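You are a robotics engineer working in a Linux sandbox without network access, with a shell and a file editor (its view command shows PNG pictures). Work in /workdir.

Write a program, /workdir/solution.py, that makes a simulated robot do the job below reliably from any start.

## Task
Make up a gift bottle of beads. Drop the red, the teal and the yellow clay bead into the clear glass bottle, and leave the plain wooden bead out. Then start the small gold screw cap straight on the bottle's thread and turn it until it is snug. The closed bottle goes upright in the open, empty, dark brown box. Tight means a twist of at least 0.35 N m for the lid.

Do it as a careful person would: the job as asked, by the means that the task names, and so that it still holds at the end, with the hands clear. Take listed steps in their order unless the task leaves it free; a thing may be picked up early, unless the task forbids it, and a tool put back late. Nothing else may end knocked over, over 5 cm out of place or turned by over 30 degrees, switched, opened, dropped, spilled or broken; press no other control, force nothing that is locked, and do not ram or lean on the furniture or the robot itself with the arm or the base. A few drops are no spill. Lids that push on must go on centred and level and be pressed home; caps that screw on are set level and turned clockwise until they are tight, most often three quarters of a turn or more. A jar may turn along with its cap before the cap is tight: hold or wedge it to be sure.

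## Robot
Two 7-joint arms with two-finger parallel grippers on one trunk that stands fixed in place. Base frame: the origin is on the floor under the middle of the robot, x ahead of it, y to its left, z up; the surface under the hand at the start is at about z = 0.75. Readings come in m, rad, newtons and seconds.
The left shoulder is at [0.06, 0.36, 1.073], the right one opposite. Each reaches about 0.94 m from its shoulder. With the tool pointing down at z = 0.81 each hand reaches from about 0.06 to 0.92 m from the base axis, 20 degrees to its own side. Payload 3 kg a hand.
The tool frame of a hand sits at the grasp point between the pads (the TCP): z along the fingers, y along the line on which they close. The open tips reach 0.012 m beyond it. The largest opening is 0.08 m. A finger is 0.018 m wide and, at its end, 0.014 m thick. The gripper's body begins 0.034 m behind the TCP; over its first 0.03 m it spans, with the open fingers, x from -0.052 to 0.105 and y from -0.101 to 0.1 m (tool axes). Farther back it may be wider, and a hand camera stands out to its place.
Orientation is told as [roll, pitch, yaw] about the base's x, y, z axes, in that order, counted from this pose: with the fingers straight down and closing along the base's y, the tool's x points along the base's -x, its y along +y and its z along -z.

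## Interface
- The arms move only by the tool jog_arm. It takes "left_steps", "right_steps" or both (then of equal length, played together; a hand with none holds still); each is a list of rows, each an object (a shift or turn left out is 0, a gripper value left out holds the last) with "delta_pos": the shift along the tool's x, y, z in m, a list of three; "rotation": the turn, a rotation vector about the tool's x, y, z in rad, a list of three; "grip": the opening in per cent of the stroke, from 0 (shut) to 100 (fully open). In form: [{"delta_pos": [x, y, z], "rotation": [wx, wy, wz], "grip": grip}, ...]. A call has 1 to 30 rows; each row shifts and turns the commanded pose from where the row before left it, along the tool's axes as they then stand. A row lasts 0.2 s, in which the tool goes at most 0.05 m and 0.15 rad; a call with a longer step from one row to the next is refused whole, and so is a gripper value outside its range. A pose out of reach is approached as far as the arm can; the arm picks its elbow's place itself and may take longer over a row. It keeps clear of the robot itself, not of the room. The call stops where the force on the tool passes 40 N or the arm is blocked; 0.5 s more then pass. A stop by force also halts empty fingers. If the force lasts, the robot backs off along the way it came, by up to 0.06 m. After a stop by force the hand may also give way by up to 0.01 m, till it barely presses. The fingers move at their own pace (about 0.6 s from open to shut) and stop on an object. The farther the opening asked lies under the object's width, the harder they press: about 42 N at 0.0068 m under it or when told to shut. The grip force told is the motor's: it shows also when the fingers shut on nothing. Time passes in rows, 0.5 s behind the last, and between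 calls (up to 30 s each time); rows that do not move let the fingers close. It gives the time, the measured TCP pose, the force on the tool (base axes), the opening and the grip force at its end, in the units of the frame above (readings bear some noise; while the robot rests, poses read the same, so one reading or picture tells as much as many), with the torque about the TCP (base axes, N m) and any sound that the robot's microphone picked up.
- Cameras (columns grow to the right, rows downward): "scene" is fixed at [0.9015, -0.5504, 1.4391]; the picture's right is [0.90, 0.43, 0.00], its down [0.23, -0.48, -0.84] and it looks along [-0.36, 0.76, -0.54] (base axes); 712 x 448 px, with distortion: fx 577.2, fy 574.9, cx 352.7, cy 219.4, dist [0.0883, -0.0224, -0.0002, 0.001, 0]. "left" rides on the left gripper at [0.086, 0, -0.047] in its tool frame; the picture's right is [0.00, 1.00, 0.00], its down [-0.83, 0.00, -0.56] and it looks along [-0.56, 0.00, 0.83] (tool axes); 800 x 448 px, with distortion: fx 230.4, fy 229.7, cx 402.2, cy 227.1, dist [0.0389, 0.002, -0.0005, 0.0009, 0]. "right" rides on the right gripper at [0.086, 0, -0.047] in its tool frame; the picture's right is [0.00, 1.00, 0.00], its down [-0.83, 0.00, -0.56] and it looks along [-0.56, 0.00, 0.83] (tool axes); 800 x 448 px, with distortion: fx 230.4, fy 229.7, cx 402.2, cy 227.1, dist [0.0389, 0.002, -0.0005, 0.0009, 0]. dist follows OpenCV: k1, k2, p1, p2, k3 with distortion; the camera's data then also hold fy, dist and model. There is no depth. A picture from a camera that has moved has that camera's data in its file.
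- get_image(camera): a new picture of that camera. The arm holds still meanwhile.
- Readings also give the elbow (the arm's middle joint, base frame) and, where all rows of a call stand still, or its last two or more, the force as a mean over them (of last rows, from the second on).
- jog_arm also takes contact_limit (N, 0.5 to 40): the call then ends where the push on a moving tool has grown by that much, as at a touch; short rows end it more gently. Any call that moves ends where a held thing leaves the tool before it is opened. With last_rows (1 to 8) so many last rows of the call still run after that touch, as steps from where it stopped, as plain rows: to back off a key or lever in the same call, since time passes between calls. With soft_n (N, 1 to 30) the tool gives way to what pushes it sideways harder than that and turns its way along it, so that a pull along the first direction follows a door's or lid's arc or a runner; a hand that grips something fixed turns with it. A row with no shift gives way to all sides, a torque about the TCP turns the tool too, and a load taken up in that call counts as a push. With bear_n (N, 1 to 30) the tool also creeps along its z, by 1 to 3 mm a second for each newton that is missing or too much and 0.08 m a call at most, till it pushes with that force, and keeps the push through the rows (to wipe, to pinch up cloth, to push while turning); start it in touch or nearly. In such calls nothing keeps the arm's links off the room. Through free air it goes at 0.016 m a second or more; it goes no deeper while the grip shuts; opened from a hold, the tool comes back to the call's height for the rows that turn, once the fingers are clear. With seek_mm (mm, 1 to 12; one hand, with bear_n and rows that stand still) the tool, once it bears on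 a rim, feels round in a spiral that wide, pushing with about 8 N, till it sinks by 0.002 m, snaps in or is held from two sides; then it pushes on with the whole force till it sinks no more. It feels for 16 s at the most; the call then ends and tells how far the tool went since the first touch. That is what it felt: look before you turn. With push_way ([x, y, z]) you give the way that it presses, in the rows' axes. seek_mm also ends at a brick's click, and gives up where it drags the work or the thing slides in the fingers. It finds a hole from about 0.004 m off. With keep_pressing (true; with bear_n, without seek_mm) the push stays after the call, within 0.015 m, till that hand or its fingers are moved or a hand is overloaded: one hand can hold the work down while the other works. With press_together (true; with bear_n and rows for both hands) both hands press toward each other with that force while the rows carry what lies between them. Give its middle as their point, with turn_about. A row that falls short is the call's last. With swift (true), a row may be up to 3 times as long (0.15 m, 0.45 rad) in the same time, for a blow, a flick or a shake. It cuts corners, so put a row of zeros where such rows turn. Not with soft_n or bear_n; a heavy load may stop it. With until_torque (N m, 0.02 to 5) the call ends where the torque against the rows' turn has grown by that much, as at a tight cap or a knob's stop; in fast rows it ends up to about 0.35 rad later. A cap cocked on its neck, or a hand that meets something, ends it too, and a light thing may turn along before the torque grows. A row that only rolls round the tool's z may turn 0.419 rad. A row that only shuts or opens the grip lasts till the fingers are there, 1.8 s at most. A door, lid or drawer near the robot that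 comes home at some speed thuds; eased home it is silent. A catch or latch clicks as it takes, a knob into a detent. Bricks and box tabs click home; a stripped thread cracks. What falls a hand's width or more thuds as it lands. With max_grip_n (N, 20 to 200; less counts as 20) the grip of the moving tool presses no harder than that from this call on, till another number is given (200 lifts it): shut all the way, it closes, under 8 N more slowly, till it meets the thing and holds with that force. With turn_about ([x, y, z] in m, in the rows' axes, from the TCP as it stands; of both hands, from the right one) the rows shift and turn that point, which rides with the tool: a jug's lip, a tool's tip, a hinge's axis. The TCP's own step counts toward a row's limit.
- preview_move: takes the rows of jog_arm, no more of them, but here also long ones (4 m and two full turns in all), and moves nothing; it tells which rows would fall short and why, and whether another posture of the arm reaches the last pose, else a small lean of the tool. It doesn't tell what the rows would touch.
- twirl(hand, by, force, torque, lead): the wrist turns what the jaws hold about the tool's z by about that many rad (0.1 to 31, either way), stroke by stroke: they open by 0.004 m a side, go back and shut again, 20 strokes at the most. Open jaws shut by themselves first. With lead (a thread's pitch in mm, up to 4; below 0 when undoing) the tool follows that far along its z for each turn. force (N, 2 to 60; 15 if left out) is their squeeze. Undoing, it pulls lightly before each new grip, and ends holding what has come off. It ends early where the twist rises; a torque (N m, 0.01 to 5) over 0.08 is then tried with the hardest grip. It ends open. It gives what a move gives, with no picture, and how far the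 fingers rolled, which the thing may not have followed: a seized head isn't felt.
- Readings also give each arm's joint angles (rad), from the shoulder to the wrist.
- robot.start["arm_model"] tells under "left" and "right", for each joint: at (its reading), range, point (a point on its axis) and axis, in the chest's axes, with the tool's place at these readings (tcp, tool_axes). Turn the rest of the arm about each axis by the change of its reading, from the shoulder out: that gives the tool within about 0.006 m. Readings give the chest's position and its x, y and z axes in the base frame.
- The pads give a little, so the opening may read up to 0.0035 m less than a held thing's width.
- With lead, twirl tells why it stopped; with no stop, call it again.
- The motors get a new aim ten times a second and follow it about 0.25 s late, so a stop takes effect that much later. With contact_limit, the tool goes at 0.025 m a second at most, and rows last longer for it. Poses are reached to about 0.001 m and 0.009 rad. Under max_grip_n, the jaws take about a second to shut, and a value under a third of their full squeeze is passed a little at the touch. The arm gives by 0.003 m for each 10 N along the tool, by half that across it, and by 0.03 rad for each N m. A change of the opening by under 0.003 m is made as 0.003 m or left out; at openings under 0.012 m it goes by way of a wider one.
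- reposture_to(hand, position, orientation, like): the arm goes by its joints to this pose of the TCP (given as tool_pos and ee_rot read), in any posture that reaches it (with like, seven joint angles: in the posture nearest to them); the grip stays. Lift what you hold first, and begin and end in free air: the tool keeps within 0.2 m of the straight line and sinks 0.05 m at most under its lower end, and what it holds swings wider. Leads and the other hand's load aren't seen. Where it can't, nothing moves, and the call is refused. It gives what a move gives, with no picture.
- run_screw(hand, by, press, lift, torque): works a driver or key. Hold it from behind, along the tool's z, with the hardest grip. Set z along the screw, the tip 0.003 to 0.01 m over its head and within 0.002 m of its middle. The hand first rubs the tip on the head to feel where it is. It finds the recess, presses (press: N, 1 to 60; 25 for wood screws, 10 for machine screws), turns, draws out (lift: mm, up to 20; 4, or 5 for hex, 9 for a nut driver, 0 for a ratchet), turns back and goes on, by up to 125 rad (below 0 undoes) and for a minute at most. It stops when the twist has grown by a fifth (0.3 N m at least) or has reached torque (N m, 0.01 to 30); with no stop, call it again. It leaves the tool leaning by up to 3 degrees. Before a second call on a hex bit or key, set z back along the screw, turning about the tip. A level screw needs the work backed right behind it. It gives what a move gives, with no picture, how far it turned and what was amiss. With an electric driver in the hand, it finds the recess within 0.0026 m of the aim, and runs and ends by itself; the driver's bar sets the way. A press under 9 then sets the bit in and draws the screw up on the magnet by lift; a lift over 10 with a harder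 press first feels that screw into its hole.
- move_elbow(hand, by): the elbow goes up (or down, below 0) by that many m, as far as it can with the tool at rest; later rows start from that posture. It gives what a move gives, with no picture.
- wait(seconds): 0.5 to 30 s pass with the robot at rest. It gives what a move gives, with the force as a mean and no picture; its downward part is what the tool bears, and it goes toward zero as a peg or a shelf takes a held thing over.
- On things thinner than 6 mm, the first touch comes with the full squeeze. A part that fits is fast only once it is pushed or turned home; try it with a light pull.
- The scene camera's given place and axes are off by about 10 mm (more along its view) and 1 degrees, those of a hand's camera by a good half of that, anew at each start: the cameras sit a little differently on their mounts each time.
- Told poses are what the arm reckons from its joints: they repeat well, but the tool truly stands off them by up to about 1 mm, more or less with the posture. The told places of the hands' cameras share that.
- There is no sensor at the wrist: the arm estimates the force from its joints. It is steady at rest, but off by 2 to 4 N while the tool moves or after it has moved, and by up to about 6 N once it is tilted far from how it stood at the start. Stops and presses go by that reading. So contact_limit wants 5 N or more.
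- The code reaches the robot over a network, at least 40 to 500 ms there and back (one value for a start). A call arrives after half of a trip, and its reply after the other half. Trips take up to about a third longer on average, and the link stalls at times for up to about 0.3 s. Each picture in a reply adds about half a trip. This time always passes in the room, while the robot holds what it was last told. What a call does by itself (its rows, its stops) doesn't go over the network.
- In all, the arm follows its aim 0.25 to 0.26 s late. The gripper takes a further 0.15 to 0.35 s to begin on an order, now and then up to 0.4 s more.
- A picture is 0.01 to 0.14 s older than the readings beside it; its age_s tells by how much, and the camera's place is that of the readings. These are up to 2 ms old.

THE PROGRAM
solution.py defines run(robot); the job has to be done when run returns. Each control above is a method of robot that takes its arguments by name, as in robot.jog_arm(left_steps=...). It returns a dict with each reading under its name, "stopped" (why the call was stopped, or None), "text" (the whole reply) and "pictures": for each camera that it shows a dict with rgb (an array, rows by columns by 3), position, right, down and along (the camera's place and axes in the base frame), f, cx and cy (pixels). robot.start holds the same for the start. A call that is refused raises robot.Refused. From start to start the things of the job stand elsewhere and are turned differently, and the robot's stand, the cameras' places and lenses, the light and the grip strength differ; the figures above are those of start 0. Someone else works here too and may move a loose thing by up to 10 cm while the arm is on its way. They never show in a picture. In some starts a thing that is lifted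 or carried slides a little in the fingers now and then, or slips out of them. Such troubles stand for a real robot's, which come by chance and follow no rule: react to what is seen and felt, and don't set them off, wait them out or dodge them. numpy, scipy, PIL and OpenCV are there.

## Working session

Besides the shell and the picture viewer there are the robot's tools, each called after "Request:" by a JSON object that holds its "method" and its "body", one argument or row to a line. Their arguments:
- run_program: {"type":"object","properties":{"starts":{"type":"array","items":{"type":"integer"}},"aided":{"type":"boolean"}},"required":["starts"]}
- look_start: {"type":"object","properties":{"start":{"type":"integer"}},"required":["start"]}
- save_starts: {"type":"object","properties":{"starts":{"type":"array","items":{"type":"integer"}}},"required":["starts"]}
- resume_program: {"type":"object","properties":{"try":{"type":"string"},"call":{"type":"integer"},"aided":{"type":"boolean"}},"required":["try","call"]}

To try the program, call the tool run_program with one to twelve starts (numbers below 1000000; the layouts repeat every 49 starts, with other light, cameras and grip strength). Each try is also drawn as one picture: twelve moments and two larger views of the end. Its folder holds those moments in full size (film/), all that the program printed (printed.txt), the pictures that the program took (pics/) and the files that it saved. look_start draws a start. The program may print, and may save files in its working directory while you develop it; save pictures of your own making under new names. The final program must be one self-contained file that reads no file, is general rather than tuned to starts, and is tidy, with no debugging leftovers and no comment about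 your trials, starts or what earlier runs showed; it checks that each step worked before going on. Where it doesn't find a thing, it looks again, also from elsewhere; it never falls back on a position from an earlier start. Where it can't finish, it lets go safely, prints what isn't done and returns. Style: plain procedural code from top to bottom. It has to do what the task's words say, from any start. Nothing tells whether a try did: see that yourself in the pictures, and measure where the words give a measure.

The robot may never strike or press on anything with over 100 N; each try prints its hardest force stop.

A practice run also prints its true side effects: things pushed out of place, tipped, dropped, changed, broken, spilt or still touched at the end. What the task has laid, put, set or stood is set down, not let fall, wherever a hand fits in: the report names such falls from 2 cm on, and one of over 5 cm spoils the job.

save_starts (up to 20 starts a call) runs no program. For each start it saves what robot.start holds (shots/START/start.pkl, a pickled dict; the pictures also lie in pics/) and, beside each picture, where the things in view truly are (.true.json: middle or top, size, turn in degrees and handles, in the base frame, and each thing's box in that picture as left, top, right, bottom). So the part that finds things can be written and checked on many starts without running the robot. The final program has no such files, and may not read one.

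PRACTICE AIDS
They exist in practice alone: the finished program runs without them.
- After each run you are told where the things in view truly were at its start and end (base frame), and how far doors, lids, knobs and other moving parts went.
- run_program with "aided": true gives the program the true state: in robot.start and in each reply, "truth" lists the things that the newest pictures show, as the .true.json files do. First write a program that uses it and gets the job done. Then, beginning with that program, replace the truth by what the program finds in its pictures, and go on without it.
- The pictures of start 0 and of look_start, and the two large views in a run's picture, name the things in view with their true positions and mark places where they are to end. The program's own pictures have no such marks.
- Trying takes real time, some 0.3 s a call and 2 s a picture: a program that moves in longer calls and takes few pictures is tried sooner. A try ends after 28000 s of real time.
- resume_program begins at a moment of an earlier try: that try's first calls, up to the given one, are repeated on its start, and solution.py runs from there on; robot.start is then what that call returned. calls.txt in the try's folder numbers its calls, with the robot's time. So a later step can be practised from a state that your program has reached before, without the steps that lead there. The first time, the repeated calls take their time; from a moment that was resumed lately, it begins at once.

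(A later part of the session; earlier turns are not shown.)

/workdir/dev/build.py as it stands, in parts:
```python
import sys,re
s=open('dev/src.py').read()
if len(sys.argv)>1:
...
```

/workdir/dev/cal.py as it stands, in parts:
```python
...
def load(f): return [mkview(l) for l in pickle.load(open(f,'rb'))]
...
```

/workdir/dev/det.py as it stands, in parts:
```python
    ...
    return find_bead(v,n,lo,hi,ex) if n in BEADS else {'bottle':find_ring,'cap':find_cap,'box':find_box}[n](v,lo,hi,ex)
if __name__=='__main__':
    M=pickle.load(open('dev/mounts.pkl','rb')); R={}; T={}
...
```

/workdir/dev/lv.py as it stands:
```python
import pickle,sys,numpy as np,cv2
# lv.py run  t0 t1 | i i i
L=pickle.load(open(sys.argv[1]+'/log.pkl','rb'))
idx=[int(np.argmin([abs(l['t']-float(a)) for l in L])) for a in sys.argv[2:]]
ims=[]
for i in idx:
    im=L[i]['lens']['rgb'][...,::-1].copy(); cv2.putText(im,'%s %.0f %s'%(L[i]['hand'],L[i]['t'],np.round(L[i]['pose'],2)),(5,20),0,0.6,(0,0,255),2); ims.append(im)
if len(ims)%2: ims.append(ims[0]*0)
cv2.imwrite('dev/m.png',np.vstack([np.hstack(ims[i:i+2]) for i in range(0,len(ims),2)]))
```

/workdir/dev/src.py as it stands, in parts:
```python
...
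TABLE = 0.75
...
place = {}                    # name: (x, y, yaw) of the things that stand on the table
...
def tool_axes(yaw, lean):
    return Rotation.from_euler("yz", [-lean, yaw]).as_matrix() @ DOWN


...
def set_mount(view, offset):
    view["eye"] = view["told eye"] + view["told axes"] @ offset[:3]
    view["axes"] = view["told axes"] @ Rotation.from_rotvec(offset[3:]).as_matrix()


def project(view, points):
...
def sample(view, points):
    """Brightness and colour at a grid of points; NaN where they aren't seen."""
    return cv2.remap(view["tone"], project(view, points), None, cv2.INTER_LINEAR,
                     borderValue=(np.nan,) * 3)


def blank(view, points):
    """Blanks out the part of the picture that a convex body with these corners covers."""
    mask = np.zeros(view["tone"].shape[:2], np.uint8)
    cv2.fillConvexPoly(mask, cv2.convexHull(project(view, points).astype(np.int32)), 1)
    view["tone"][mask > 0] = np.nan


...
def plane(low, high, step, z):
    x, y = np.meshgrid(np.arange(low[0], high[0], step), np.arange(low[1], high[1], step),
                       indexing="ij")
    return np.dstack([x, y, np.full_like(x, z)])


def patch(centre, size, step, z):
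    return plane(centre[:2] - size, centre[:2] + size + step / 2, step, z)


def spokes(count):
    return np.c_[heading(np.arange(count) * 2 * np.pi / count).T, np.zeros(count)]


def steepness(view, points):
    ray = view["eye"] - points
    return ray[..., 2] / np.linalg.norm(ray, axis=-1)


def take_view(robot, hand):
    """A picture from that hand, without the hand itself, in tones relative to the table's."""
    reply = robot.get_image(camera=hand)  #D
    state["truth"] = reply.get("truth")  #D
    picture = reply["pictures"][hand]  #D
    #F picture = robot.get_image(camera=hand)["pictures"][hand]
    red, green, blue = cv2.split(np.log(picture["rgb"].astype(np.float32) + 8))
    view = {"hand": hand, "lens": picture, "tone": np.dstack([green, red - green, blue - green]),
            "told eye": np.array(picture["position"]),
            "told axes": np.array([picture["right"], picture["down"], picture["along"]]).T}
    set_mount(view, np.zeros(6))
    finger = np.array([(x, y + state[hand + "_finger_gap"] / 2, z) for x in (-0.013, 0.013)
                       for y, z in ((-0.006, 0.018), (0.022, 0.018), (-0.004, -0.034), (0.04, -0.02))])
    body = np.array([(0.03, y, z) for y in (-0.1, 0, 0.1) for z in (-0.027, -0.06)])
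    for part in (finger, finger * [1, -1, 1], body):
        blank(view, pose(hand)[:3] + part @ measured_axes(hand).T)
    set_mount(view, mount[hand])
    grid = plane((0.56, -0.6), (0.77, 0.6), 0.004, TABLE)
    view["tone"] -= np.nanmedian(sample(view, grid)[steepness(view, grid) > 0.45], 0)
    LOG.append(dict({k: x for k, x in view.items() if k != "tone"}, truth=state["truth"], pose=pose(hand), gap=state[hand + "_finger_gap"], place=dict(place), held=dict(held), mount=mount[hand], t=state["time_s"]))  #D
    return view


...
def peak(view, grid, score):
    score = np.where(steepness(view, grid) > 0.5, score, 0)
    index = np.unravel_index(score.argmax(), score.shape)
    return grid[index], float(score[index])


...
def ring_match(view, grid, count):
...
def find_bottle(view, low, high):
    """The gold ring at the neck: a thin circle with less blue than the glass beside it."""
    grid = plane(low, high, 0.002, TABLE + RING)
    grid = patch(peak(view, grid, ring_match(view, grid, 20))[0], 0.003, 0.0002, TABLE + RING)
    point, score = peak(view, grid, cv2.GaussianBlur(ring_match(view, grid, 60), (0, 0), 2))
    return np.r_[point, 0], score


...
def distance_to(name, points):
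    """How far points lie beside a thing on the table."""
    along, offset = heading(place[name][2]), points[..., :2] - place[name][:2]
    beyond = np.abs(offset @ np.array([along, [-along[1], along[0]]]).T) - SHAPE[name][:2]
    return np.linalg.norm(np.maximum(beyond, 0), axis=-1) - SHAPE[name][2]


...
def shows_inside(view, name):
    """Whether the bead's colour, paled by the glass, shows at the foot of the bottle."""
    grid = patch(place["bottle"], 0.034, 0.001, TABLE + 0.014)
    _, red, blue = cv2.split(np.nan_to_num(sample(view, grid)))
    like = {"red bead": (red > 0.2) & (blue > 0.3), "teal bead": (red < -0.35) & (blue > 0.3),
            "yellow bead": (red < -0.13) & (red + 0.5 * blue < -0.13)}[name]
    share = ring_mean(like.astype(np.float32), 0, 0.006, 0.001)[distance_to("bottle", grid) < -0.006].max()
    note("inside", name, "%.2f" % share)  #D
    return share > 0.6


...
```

```bash
cd /workdir && cat > dev/ins.py <<'E'
import pickle,sys,numpy as np,cv2,re,glob,warnings
warnings.filterwarnings("ignore")
sys.path.insert(0,'.')
import importlib.util
spec=importlib.util.spec_from_file_location('S','dev/src.py'); S=importlib.util.module_from_spec(spec); spec.loader.exec_module(S)
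S.note=lambda *a:None
def rebuild(l):
    v=dict(l); pic=l['lens']
    red,green,blue=cv2.split(np.log(pic['rgb'].astype(np.float32)+8))
    v['tone']=np.dstack([green,red-green,blue-green])
    grid=S.plane((0.56,-0.6),(0.77,0.6),0.004,S.TABLE)
    v['tone']-=np.nanmedian(S.sample(v,grid)[S.steepness(v,grid)>0.45],0)
    return v
def inside_views(run):
    L=pickle.load(open(run+'/log.pkl','rb'))
    for line in open(run+'/notes.txt'):
        m=re.match(r'\s*(\d+) inside (\w+ bead) ([\d.]+)',line)
        if m:
            l=min(L,key=lambda l:abs(l['t']-float(m[1])))
            yield l,m[2],float(m[3])
if __name__=='__main__':
    tiles=[]
    for run in sys.argv[1:]:
        for l,name,s in list(inside_views(run))[:8]:
            c=S.project(l,np.r_[l['place']['bottle'][:2],0.775]).astype(int)
            im=cv2.copyMakeBorder(l['lens']['rgb'][...,::-1],60,60,60,60,0)
            t=cv2.resize(im[c[1]+15:c[1]+105,c[0]+15:c[0]+105],(225,225),interpolation=cv2.INTER_CUBIC)
            cv2.putText(t,'%s %s %.2f'%(run[-3:],name[:3],s),(3,15),0,0.5,(0,0,255),1); tiles.append(t)
    while len(tiles)%7: tiles.append(tiles[0]*0)
    cv2.imwrite('dev/m.png',np.vstack([np.hstack(tiles[i:i+7]) for i in range(0,len(tiles),7)]))
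E
python dev/ins.py runs/017_start3 runs/018_start*
```

```text
Traceback (most recent call last):
  File "/workdir/dev/ins.py", line 24, in <module>
    for l,name,s in list(inside_views(run))[:8]:
                    ~~~~^^^^^^^^^^^^^^^^^^^
  File "/workdir/dev/ins.py", line 16, in inside_views
    for line in open(run+'/notes.txt'):
                ~~~~^^^^^^^^^^^^^^^^^^
FileNotFoundError: [Errno 2] No such file or directory: 'runs/017_start3/notes.txt'
```

View /workdir/dev/m.png

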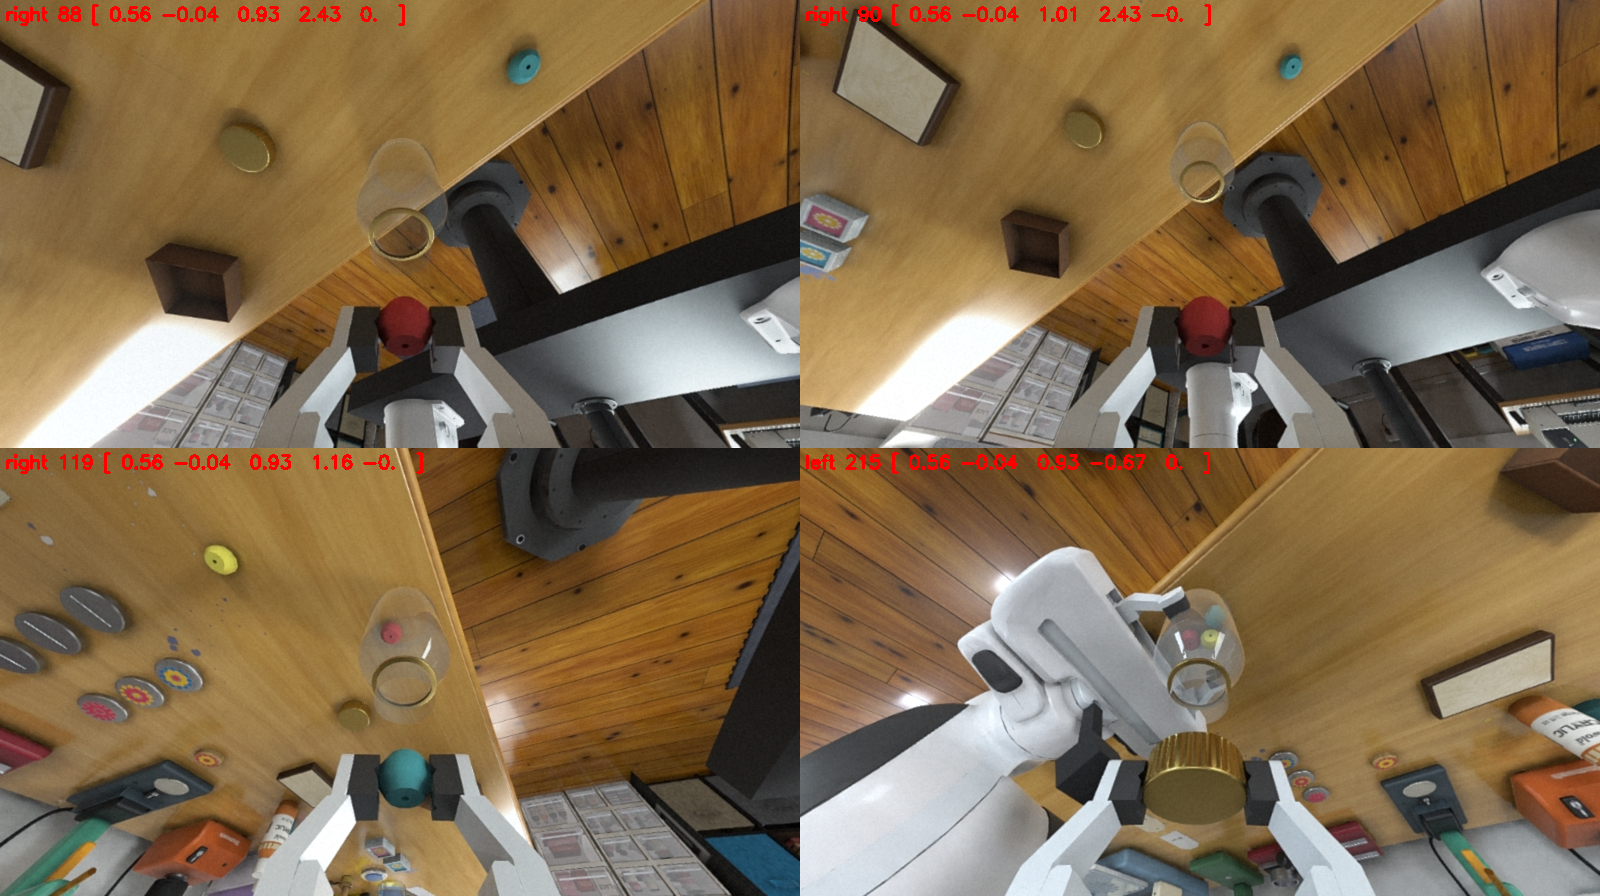

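```bash
cd /workdir && python dev/ins.py runs/018_start*
```

```text
(no output)
```

View /workdir/dev/m.png

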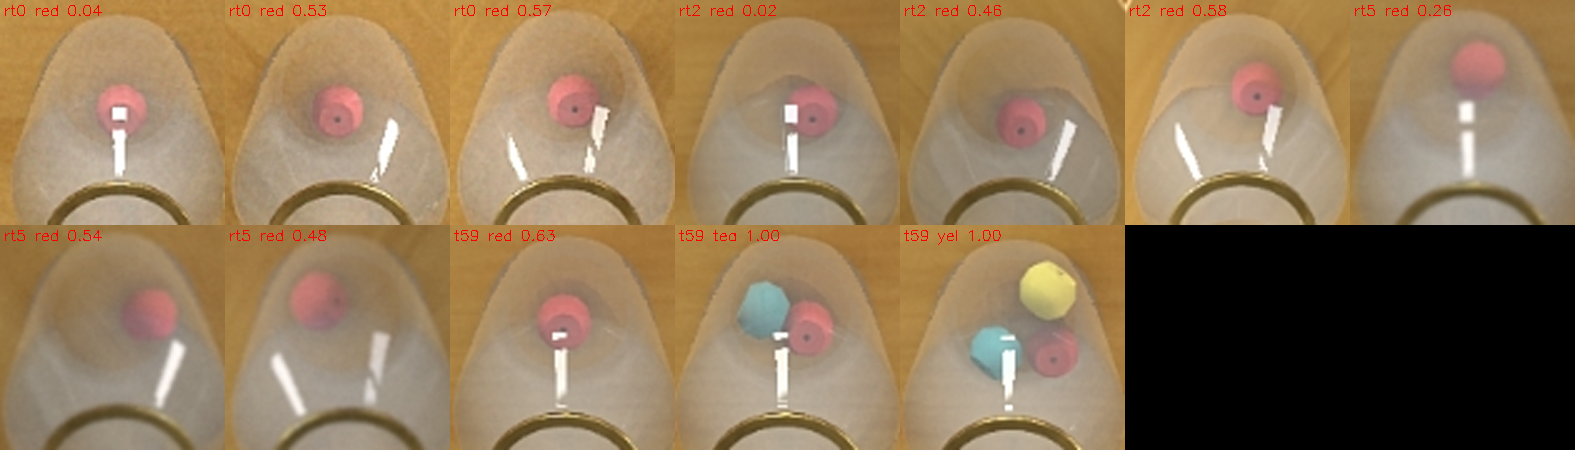

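```bash
cd /workdir && cat > dev/ins2.py <<'E'
import sys; sys.path.insert(0,'dev')
from ins import *
import matplotlib; matplotlib.use('Agg'); import matplotlib.pyplot as P
fig,ax=P.subplots(3,5,figsize=(18,11)); ax=ax.ravel(); i=0
for run in sorted(glob.glob('runs/018_start*')):
    for l,name,s in inside_views(run):
        if i>=15: break
        v=rebuild(l); S.place.clear(); S.place.update(l['place'])
        g=S.patch(S.place['bottle'],0.034,0.001,S.TABLE+0.014); t=S.sample(v,g); m=S.distance_to('bottle',g)<-0.004
        rgb=cv2.remap(l['lens']['rgb'],S.project(v,g),None,cv2.INTER_LINEAR)
        ax[i].scatter(t[m][:,1],t[m][:,2],c=rgb[m]/255,s=4); ax[i].set_xlim(-0.9,0.6); ax[i].set_ylim(-0.3,1.3); ax[i].grid(); ax[i].set_facecolor('k'); ax[i].set_title(run[-3:]+name); i+=1
P.tight_layout(); P.savefig('dev/m.png',dpi=80)
E
python dev/ins2.py
```

```text
Traceback (most recent call last):
  File "/workdir/dev/ins2.py", line 3, in <module>
    import matplotlib; matplotlib.use('Agg'); import matplotlib.pyplot as P
    ^^^^^^^^^^^^^^^^^
ModuleNotFoundError: No module named 'matplotlib'
```

View /workdir/dev/m.png

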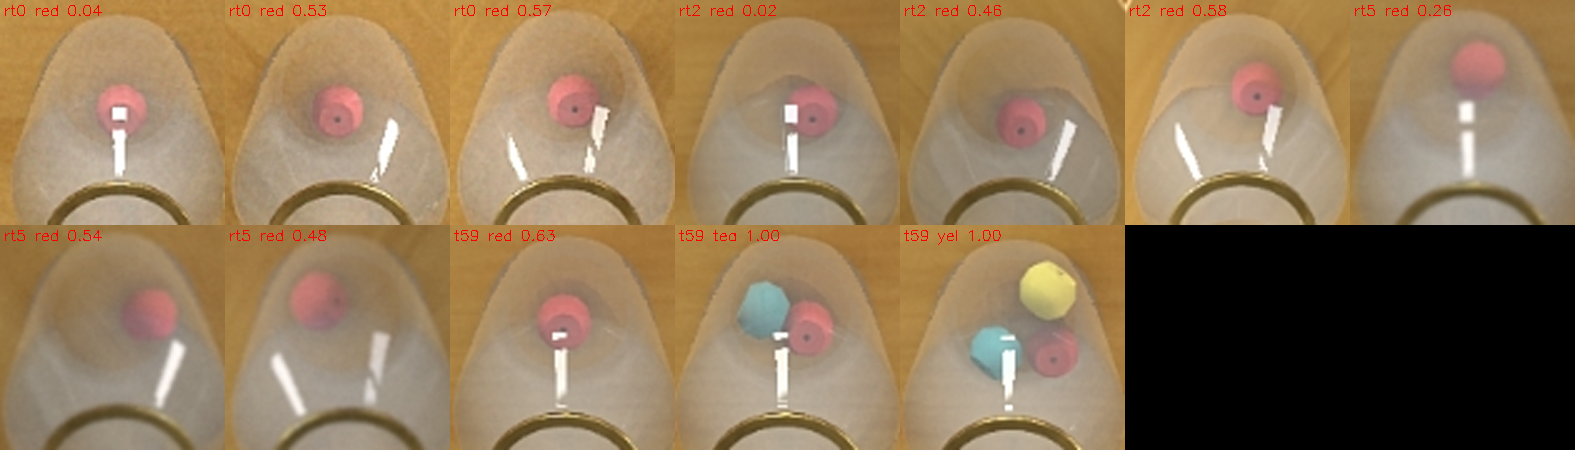

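```bash
cd /workdir && cat > dev/ins2.py <<'E'
import sys; sys.path.insert(0,'dev')
from ins import *
tiles=[]
for run in sys.argv[1:]:
    for l,name,s in inside_views(run):
        if len(tiles)>=20: break
        v=rebuild(l); S.place.clear(); S.place.update(l['place'])
        g=S.patch(S.place['bottle'],0.034,0.001,S.TABLE+0.014); t=S.sample(v,g); m=(S.distance_to('bottle',g)<-0.004)&~np.isnan(t[...,0])
        rgb=cv2.remap(l['lens']['rgb'],S.project(v,g),None,cv2.INTER_LINEAR)
        im=np.zeros((300,300,3),'u1'); X=lambda a:int((a+0.9)*200); Y=lambda b:int((1.2-b)*200)
        for a in np.arange(-0.8,0.61,0.2): cv2.line(im,(X(a),0),(X(a),300),(110,)*3 if abs(a)<.01 else (40,)*3)
        for b in np.arange(-0.2,1.2,0.2): cv2.line(im,(0,Y(b)),(300,Y(b)),(110,)*3 if abs(b)<.01 else (40,)*3)
        for p,c in zip(t[m],rgb[m]): cv2.circle(im,(X(p[1]),Y(p[2])),1,c[::-1].tolist(),-1)
        cv2.putText(im,run[-3:]+name,(3,15),0,0.5,(0,0,255),1); tiles.append(im)
while len(tiles)%5: tiles.append(tiles[0]*0)
cv2.imwrite('dev/m.png',np.vstack([np.hstack(tiles[i:i+5]) for i in range(0,len(tiles),5)]))
E
python dev/ins2.py runs/018_start*
```

```text
(no output)
```

View /workdir/dev/m.png

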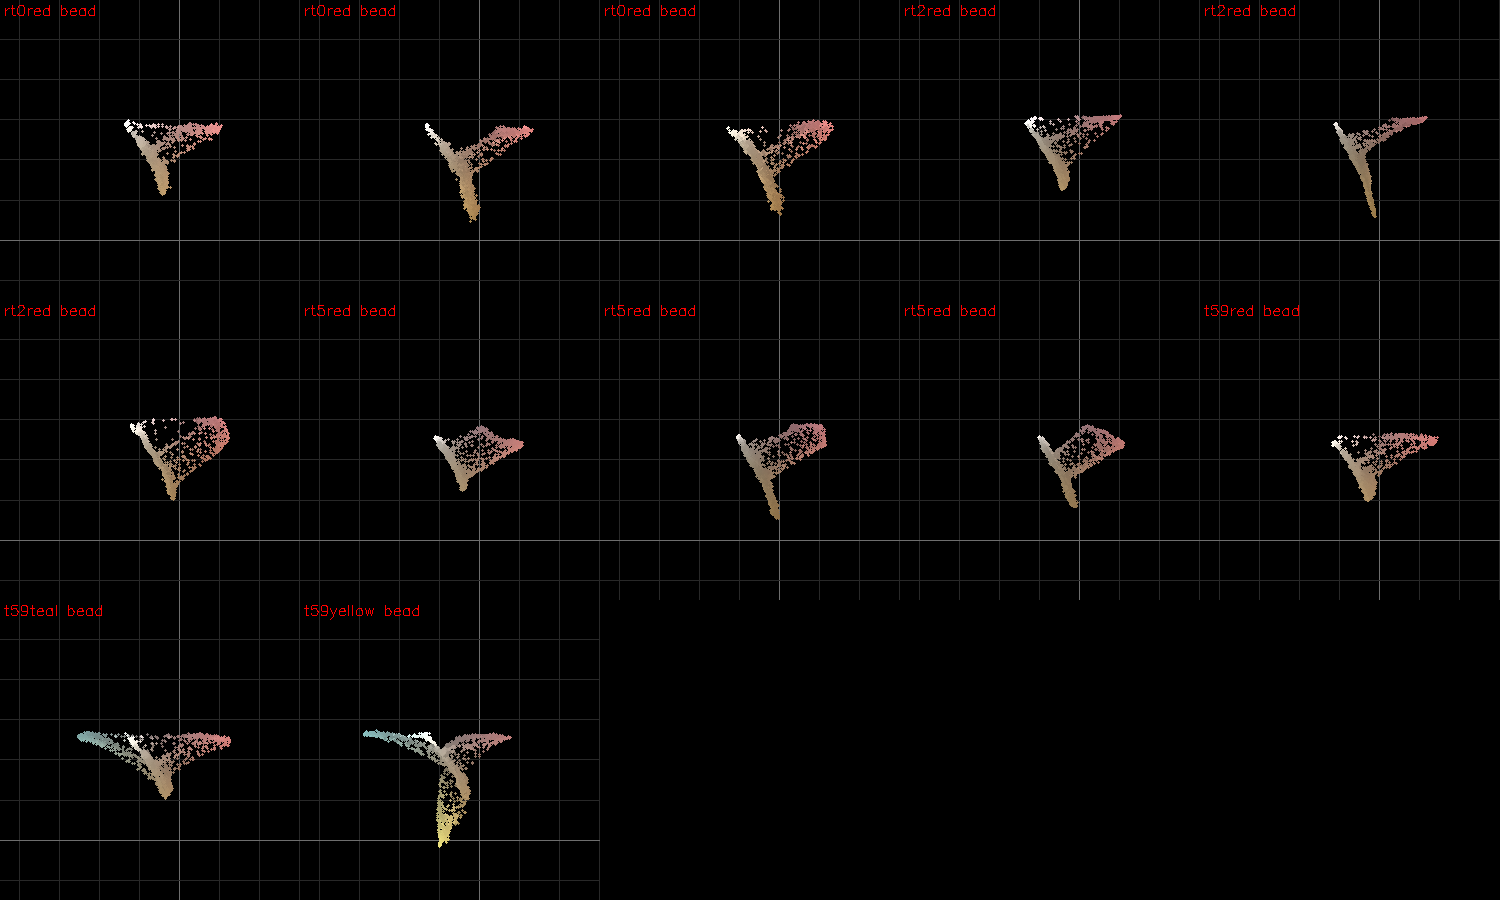

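```bash
cd /workdir && python dev/lv.py runs/018_start0 132 133 138 284
```

```text
(no output)
```

View /workdir/dev/m.png

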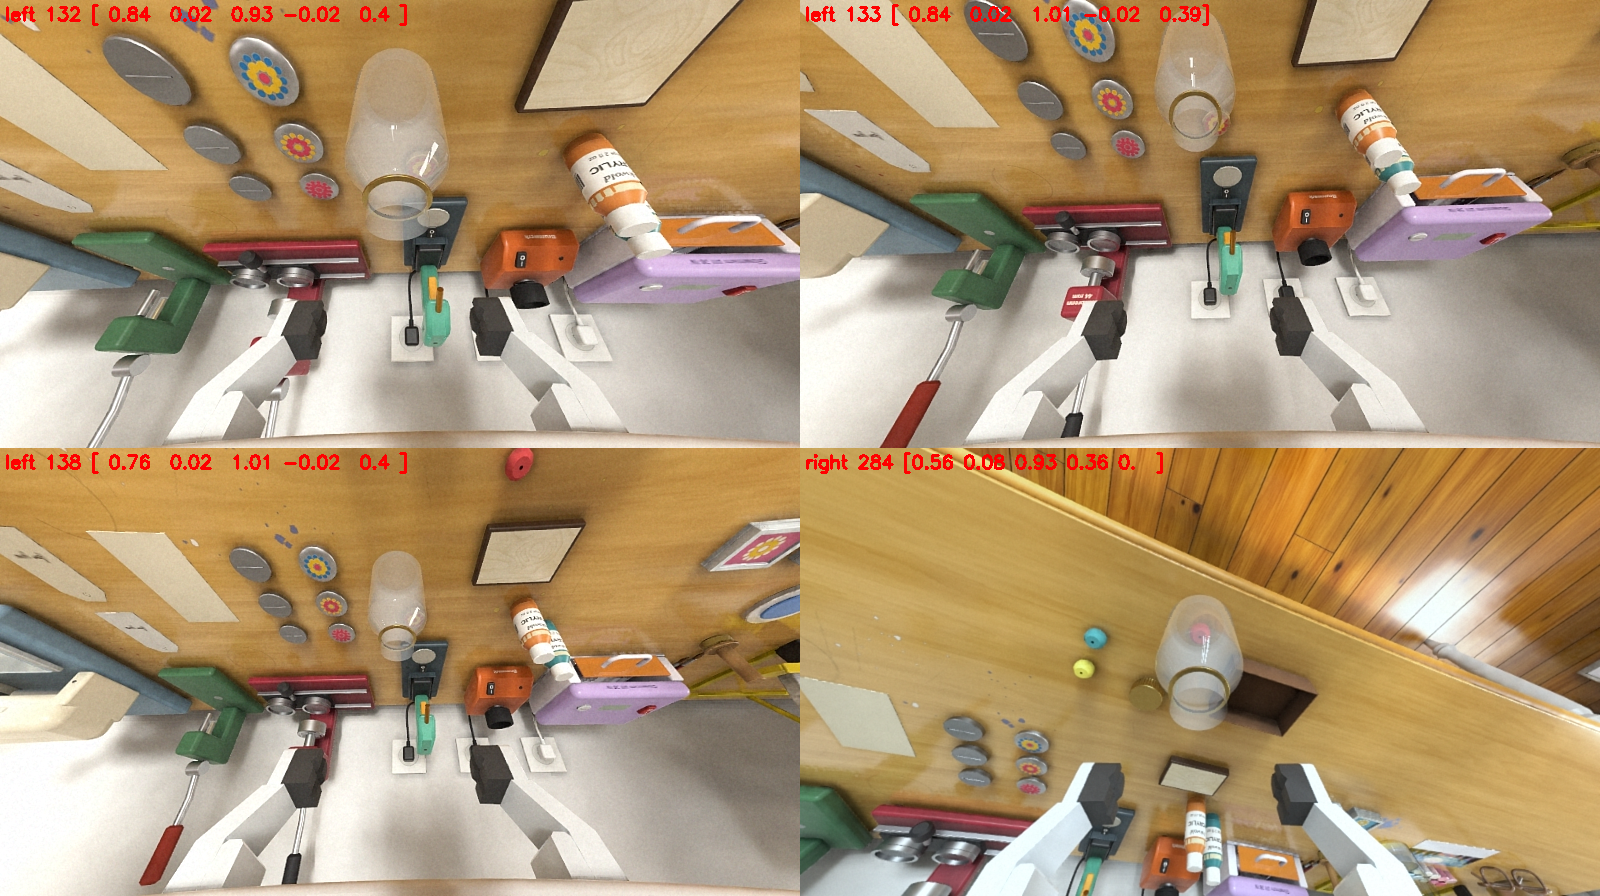

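```bash
cd /workdir && cut -c1-220 runs/018_start59/notes.txt; grep -n -B2 -A3 -i "yellow" runs/018_start59/printed.txt | head; sed -n 1,5p runs/018_start59/calls.txt | cut -c1-200
```

```text
   49 survey {'bott': 6, 'cap': 9, 'box': 5, 'red ': 9, 'teal': 9, 'yell': 4} [0.1, 0.7, -0.7, 4.6, -6.6, 0.7, 2.7, -1.6, 0.2, -0.3, -2.1, -3.7] rms 0.34
   49 edge 0.508
   76 see bottle [0.5547, 0.0467, 0.0] s 0.64 d 0.6 err [-0.3, -0.3]
   76 shift bottle to [0.563, -0.025] lift 0.008
   83 grasp bottle left [0.5547, 0.0467, 0.872, -0.5642, 0.0] gap 0.033 F 32.6
   90 set down [0.5626, -0.0253, 0.872, -0.5642, 0.0] [0.5628, -0.0257, 0.8728, -0.562, 0.004] stopped in row 2 (left hand): the force on the tool changed by as much as was asked; the commanded pose now li
   96 see bottle [0.5626, -0.0243, 0.0] s 0.63 d 1.0 err [-0.4, -0.3]
  106 see red bead [0.6359, -0.1351, 0.0] s 0.96 d 0.6 err [-0.1, 0.9]
  119 grasp red bead right [0.6359, -0.1351, 0.7645, 1.5495, 0.0] gap 0.0198 F 19.0
  127 see bottle [0.5622, -0.0247, 0.0] s 0.58 d 0.6 err [-0.8, -0.7]
  133 see bottle [0.5618, -0.0243, 0.0] s 0.62 d 0.6 err [-1.2, -0.3]
  133 inside red bead 0.63
  135 see teal bead [0.8059, -0.1614, 0.0] s 0.97 d 0.7 err [-0.1, 0.6]
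  146 grasp teal bead right [0.8059, -0.1614, 0.7645, 0.1612, 0.0] gap 0.0197 F 18.5
  155 see bottle [0.5622, -0.0241, 0.0] s 0.58 d 0.4 err [-0.8, -0.1]
  160 see bottle [0.5616, -0.0239, 0.0] s 0.59 d 0.6 err [-1.4, 0.1]
  160 inside teal bead 1.00
  166 see yellow bead [0.5608, -0.3727, 0.0] s 0.96 d 0.2 err [-0.2, 0.3]
  177 grasp yellow bead right [0.5608, -0.3727, 0.7645, -0.0255, 0.0] gap 0.0 F 9.6
  177 GRASP FAILED yellow bead [0.5608, -0.3734, 0.7651, -0.021, -0.002] None
  184 see yellow bead [0.6253, -0.3449, 0.0] s 0.99 d 70.2 err [0.3, 0.1]
  188 see yellow bead [0.6252, -0.3449, 0.0] s 0.95 d 0.1 err [0.2, 0.1]
  198 grasp yellow bead right [0.6252, -0.3449, 0.7645, 0.0268, 0.0] gap 0.0199 F 18.3
  204 see bottle [0.561, -0.0239, 0.0] s 0.58 d 0.6 err [-2.0, 0.1]
  214 see bottle [0.5618, -0.0241, 0.0] s 0.57 d 0.8 err [-1.2, -0.1]
  214 inside yellow bead 1.00
  219 see bottle [0.5618, -0.0241, 0.0] s 0.67 d 0.0 err [-1.2, -0.1]
  233 see cap [0.6694, 0.0992, 0.0] s 0.73 d 1.3 err [-0.6, -0.8]
  244 grasp cap left [0.6694, 0.0992, 0.7655, -0.5987, 0.0] gap 0.0387 F 32.7
  261 grasp cap left [0.6694, 0.0994, 0.7655, 0.9721, 0.0] gap 0.0386 F 32.6
  287 hold [0.5614, -0.0261, 0.8035, -1.7517, -1.5408] [0.5617, -0.0261, 0.8032, -1.753, -1.5361] 0.0647 32.8
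  292 see bottle [0.5618, -0.0243, 0.0] s 0.50 d 0.2 err [-0.2, -1.3]
  300 touch [0.5616, -0.0246, 0.8839, 0.946, -0.003] stopped in row 9 (left hand): the force on the tool changed by as much as was asked; the commanded pose now li 0.0386
  306 turn [0.5622, -0.0245, 0.8823, -1.457, 0.0] [-5.4, 3.8, 9.7] [0.08, 0.31] 0.0386 None
  312 turn [0.5623, -0.0242, 0.8807, -3.4792, 0.002] [-0.9, 2.0, -2.3] [-0.03, 0.2] 0.0384 stopped in row 22 (left hand): the torque grew by the amount asked; the commanded pose is now the measured one
  353 tighten 15 [0.44, 0.48] [0.42, 0.58] [0.5617, -0.0246, 0.8812, 0.306, -0.0]
  377 see box [0.6818, 0.4466, 0.5236] s 0.70 d 1.5 err [0.8, -0.4]
  384 see closed bottle [0.563, -0.0238, 0.0] s 0.70 d 1.3 err [1.0, 0.2]
  392 grasp closed bottle left [0.563, -0.0238, 0.874, 0.5314, 0.0] gap 0.0395 F 33.4
  401 box under [-1.5, 0.0] 0.3698
  404 box down 0 [-0.0005, 0.0014, 0.0019, 0.0056, -0.0] stopped in row 8 (left hand): the force on the tool changed by as much as was asked; the commanded pose now li
  408 see closed bottle [0.6823, 0.4495, 0.0] s 0.68 d 2.2 err [2.3, 1.5]
  408 box under [-1.5, -1.0] 0.3719
1 1.7 s jog_arm
2 2.7 s jog_arm
3 4.5 s jog_arm
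4 4.9 s get_image
5 7.3 s jog_arm
```

```bash
cd /workdir && python - <<'E'
s=open('dev/src.py').read()
s=s.replace('''    grid = plane((0.56, -0.6), (0.77, 0.6), 0.004, TABLE)
''','''    grid = plane((0.56, -0.6), (max(0.77, view["eye"][0] + 0.12), 0.6), 0.004, TABLE)
''')
s=s.replace('''    like = {"red bead": (red > 0.2) & (blue > 0.3), "teal bead": (red < -0.35) & (blue > 0.3),
            "yellow bead": (red < -0.13) & (red + 0.5 * blue < -0.13)}[name]
''','''    tint = red + 0.3 * blue               # about 0 for bare glass and its highlights
    like = {"red bead": tint > 0.13, "teal bead": (tint < -0.15) & (blue > 0.35),
            "yellow bead": (tint < -0.08) & (blue < 0.3)}[name]
''')
open('dev/src.py','w').write(s)
s=open('dev/ins.py').read()
s=s.replace("(0.77,0.6)","(max(0.77,v['eye'][0]+0.12),0.6)")
s=s.replace("    grid=S.plane((0.56","""    S.set_mount(v,np.zeros(6)); p=l['pose']; R=S.tool_axes(*p[3:])
    finger = np.array([(x, y + l['gap'] / 2, z) for x in (-0.013, 0.013) for y, z in ((-0.006, 0.018), (0.022, 0.018), (-0.004, -0.034), (0.04, -0.02))])
    body = np.array([(0.03, y, z) for y in (-0.1, 0, 0.1) for z in (-0.027, -0.06)])
    for part in (finger, finger * [1, -1, 1], body): S.blank(v, p[:3] + part @ R.T)
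    S.set_mount(v,l['mount'])
    grid=S.plane((0.56""")
open('dev/ins.py','w').write(s)
E
cat > dev/ins3.py <<'E'
import sys; sys.path.insert(0,'dev')
from ins import *
res={}
def cap(*a): cap.v=a
S.note=cap
for run in sys.argv[1:]:
    try: L=pickle.load(open(run+'/log.pkl','rb'))
    except Exception: continue
    for l in L:
        if 'bottle' not in l['place'] or not l['truth'] or l['pose'][4]<-1: continue
        b=[t for t in l['truth'] if t['name']=='gift bottle']; bs=[t for t in l['truth'] if t['name']=='clay bead']
        if not b or len(bs)!=3 or np.linalg.norm(b[0]['centre'][:2]-l['pose'][:2])>0.01 or abs(l['pose'][2]-0.93)>0.01 or 'cap' in str(l['held']): continue
        v=rebuild(l); S.place.clear(); S.place['bottle']=np.r_[b[0]['centre'][:2],0]
        for n,t in zip(S.BEADS,bs):
            S.shows_inside(v,n); ins=np.linalg.norm(t['centre'][:2]-b[0]['centre'][:2])<0.033 and t['centre'][2]<0.83
            res.setdefault((n,bool(ins)),[]).append(float(cap.v[2]))
for k,x in sorted(res.items()): print(k,len(x),sorted(x)[:12] if k[1] else sorted(x)[-12:])
E
python dev/ins3.py runs/017_start3 runs/018_start*
```

```text
Traceback (most recent call last):
  File "/workdir/dev/ins3.py", line 15, in <module>
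    S.shows_inside(v,n); ins=np.linalg.norm(t['centre'][:2]-b[0]['centre'][:2])<0.033 and t['centre'][2]<0.83
                                            ~~~~~~~~~~~~~~~^~~~~~~~~~~~~~~~~~~
TypeError: unsupported operand type(s) for -: 'list' and 'list'
```

```bash
cd /workdir && sed -i "s/ins=np.linalg.norm(t\['centre'\]\[:2\]-b/ins=np.linalg.norm(np.array(t['centre'][:2])-b/" dev/ins3.py && python dev/ins3.py runs/017_start3 runs/018_start*; python - <<'E'
import pickle
L=pickle.load(open('/workdir/runs/018_start59/log.pkl','rb'))
for t in L[-1]['truth']: print({k:v for k,v in t.items()})
E
```

```text
('red bead', False) 13 [0.0, 0.0, 0.0, 0.0, 0.0, 0.0, 0.0, 0.0, 0.0, 0.0, 0.0, 0.0]
('red bead', True) 36 [0.8, 0.88, 0.9, 0.91, 0.91, 0.92, 0.94, 0.94, 1.0, 1.0, 1.0, 1.0]
('teal bead', False) 41 [0.0, 0.0, 0.0, 0.0, 0.0, 0.0, 0.0, 0.0, 0.0, 0.0, 0.0, 0.0]
('teal bead', True) 8 [1.0, 1.0, 1.0, 1.0, 1.0, 1.0, 1.0, 1.0]
('yellow bead', False) 45 [0.0, 0.0, 0.0, 0.0, 0.0, 0.0, 0.0, 0.0, 0.0, 0.0, 0.0, 0.0]
('yellow bead', True) 4 [1.0, 1.0, 1.0, 1.0]
{'name': 'clay bead', 'centre': [0.689, 0.463, 0.764], 'size': [0.021, 0.02, 0.016], 'yaw': -140.0, 'tilt': 0, 'foot_top_z': [0.756, 0.772]}
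{'name': 'gift bottle', 'centre': [0.68, 0.448, 0.816], 'size': [0.066, 0.066, 0.128], 'yaw': -47.0, 'tilt': 0, 'foot_top_z': [0.752, 0.88]}
{'name': 'clay bead', 'centre': [0.689, 0.44, 0.766], 'size': [0.021, 0.02, 0.016], 'yaw': -118.0, 'tilt': 124, 'foot_top_z': [0.749, 0.782]}
{'name': 'clay bead', 'centre': [0.664, 0.46, 0.766], 'size': [0.021, 0.02, 0.016], 'yaw': 56.0, 'tilt': 90, 'foot_top_z': [0.756, 0.776]}
{'name': 'kraft gift box inside', 'top': [0.681, 0.447, 0.752], 'size': [0.094, 0.07], 'yaw': 30.0}
{'name': 'lid', 'centre': [0.68, 0.448, 0.875], 'size': [0.04, 0.04, 0.016], 'yaw': 99.0, 'tilt': 0, 'foot_top_z': [0.867, 0.883]}
{'name': 'kraft gift box', 'centre': [0.681, 0.447, 0.765], 'size': [0.1, 0.075, 0.03], 'yaw': 30.0, 'tilt': 0, 'foot_top_z': [0.75, 0.78]}
{'name': 'filled resin mould', 'centre': [0.82, 0.47, 0.758], 'size': [0.06, 0.045, 0.016], 'yaw': -90.0, 'tilt': 0, 'foot_top_z': [0.75, 0.766]}
{'name': 'filled resin mould', 'centre': [0.82, 0.56, 0.758], 'size': [0.06, 0.045, 0.016], 'yaw': -90.0, 'tilt': 0, 'foot_top_z': [0.75, 0.766]}
{'name': 'wooden plaque', 'centre': [0.815, 0.215, 0.756], 'size': [0.1, 0.07, 0.012], 'yaw': -90.0, 'tilt': 0, 'foot_top_z': [0.75, 0.762]}
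{'name': 'separated paint bottle', 'centre': [0.895, 0.25, 0.8], 'size': [0.034, 0.034, 0.1], 'yaw': -90.0, 'tilt': 0, 'foot_top_z': [0.75, 0.85]}
{'name': 'separated paint bottle', 'centre': [0.94, 0.3, 0.8], 'size': [0.034, 0.034, 0.1], 'yaw': -90.0, 'tilt': 0, 'foot_top_z': [0.75, 0.85]}
{'name': 'paint dish', 'centre': [0.91, 0.615, 0.755], 'size': [0.07, 0.07, 0.011], 'yaw': 0.0, 'tilt': 0, 'foot_top_z': [0.75, 0.761]}
{'name': 'water jar', 'centre': [0.905, 0.71, 0.81], 'size': [0.078, 0.078, 0.12], 'yaw': 0.0, 'tilt': 0, 'foot_top_z': [0.75, 0.87]}
{'name': 'paint dauber', 'centre': [0.99, 0.61, 0.792], 'size': [0.034, 0.033, 0.085], 'yaw': 0.0, 'tilt': 0, 'foot_top_z': [0.75, 0.835]}
{'name': 'wood bead', 'centre': [0.59, -0.28, 0.758], 'size': [0.018, 0.017, 0.016], 'yaw': 0.0, 'tilt': 0, 'foot_top_z': [0.75, 0.766]}
```

```bash
cd /workdir && cat > dev/ring.py <<'E'
import sys; sys.path.insert(0,'dev')
from ins import *
from multiprocessing import Pool
def mk(kind):
    def rm(view,grid,count):
        score=0
        for way in S.spokes(count):
            T=[S.sample(view,grid+r*way) for r in (0.0145,0.0185,0.0225)]
            i,r,o=[t@np.float32([1,0,1]) for t in T]
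            if kind=='A': s=np.tanh((np.minimum(i,o)-r)/0.12)
            if kind=='B': s=np.maximum(np.tanh((np.minimum(i,o)-r)/0.12),-0.15)
            if kind in 'CD':
                i2,r2,o2=[t[...,2] for t in T]
                s=np.tanh((np.minimum(i2,o2)-r2)/0.06)
                if kind=='D': s=np.maximum(0.5*(s+np.tanh((np.minimum(i,o)-r)/0.12)),-0.15)
            if kind=='E':
                i2,r2,o2=[t[...,2] for t in T]
                s=np.maximum(np.tanh((np.minimum(i2,o2)-r2)/0.08),np.tanh((np.minimum(i,o)-r)/0.12))
            score=score+np.nan_to_num(s)
        return score/count
    return rm
def job(run):
    out=[]
    L=pickle.load(open(run+'/log.pkl','rb')); m={l['hand']:l['mount'] for l in L}
    for l in L:
        b=[t for t in l['truth'] or [] if t['name']=='gift bottle']; c=[t for t in l['truth'] or [] if t['name']=='lid']
        if not b or b[0]['tilt']>2 or b[0]['centre'][2]>0.816 or (c and 0.86<c[0]['centre'][2]<0.89): continue
        l['mount']=m[l['hand']]; v=rebuild(l); xy=np.array(b[0]['centre'][:2])
        P=np.r_[xy,0.8608]; px=S.project(v,P)
        if S.steepness(v,P)<0.55 or not (30<px[0]<770 and 30<px[1]<420) or np.isnan(S.sample(v,P[None,None])).any(): continue
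        row=[run,l['t'],np.linalg.norm(v['eye']-P)]
        for k in KINDS:
            S.ring_match=mk(k)
            f,s=S.find_bottle(v,xy-0.016,xy+0.016)
            g=S.plane(*S.ZONE,0.002,0.8608); sc=S.ring_match(v,g,20); sc[np.linalg.norm(g[...,:2]-xy,axis=2)<0.012]=0
            p,_=S.peak(v,g,sc); _,fs=S.find_bottle(v,p[:2]-0.002,p[:2]+0.002)
            row+=[s,np.linalg.norm(f[:2]-xy)*1e3,fs]
        out.append(row)
    return out
KINDS='ABCDE'
if __name__=='__main__':
    R=sum(Pool(4).map(job,sys.argv[1:]),[])
    A=np.array([r[2:] for r in R])
    for name,m in (('near',A[:,0]<0.17),('far',A[:,0]>=0.17)):
        for i,k in enumerate(KINDS):
            s,e,f=A[m,1+3*i:4+3*i].T
            print(name,m.sum(),k,'true',np.percentile(s,[0,5,25,50]).round(2),'false',np.percentile(f,[50,95,100]).round(2),'err',np.percentile(e,[50,90,100]).round(1))
E
nproc; time python dev/ring.py runs/017_start3 runs/018_start*
```

```text
2
near 51 A true [0.16 0.27 0.56 0.6 ] false [0.06 0.27 0.38] err [1.  2.1 2.7]
near 51 B true [0.45 0.5  0.66 0.68] false [0.25 0.36 0.43] err [1.  2.1 2.7]
near 51 C true [0.07 0.09 0.11 0.19] false [0.02 0.15 0.17] err [1.6 2.9 3.3]
near 51 D true [0.38 0.43 0.46 0.48] false [0.14 0.25 0.28] err [0.8 1.8 2. ]
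near 51 E true [0.43 0.45 0.58 0.63] false [0.23 0.39 0.42] err [1.  2.  2.4]
far 118 A true [-0.1   0.25  0.47  0.64] false [0.23 0.46 0.56] err [ 1.2  2.8 16.4]
far 118 B true [0.15 0.43 0.6  0.72] false [0.36 0.51 0.59] err [ 1.1  2.8 17.2]
far 118 C true [-0.16 -0.03  0.09  0.21] false [0.01 0.32 0.41] err [ 1.3  3.  17.8]
far 118 D true [0.14 0.34 0.43 0.49] false [0.22 0.31 0.37] err [ 1.1  2.7 16.4]
far 118 E true [0.11 0.38 0.56 0.69] false [0.33 0.53 0.59] err [ 1.2  2.8 16.2]
real	3m43.606s
user	5m11.959s
sys	1m34.765s
```

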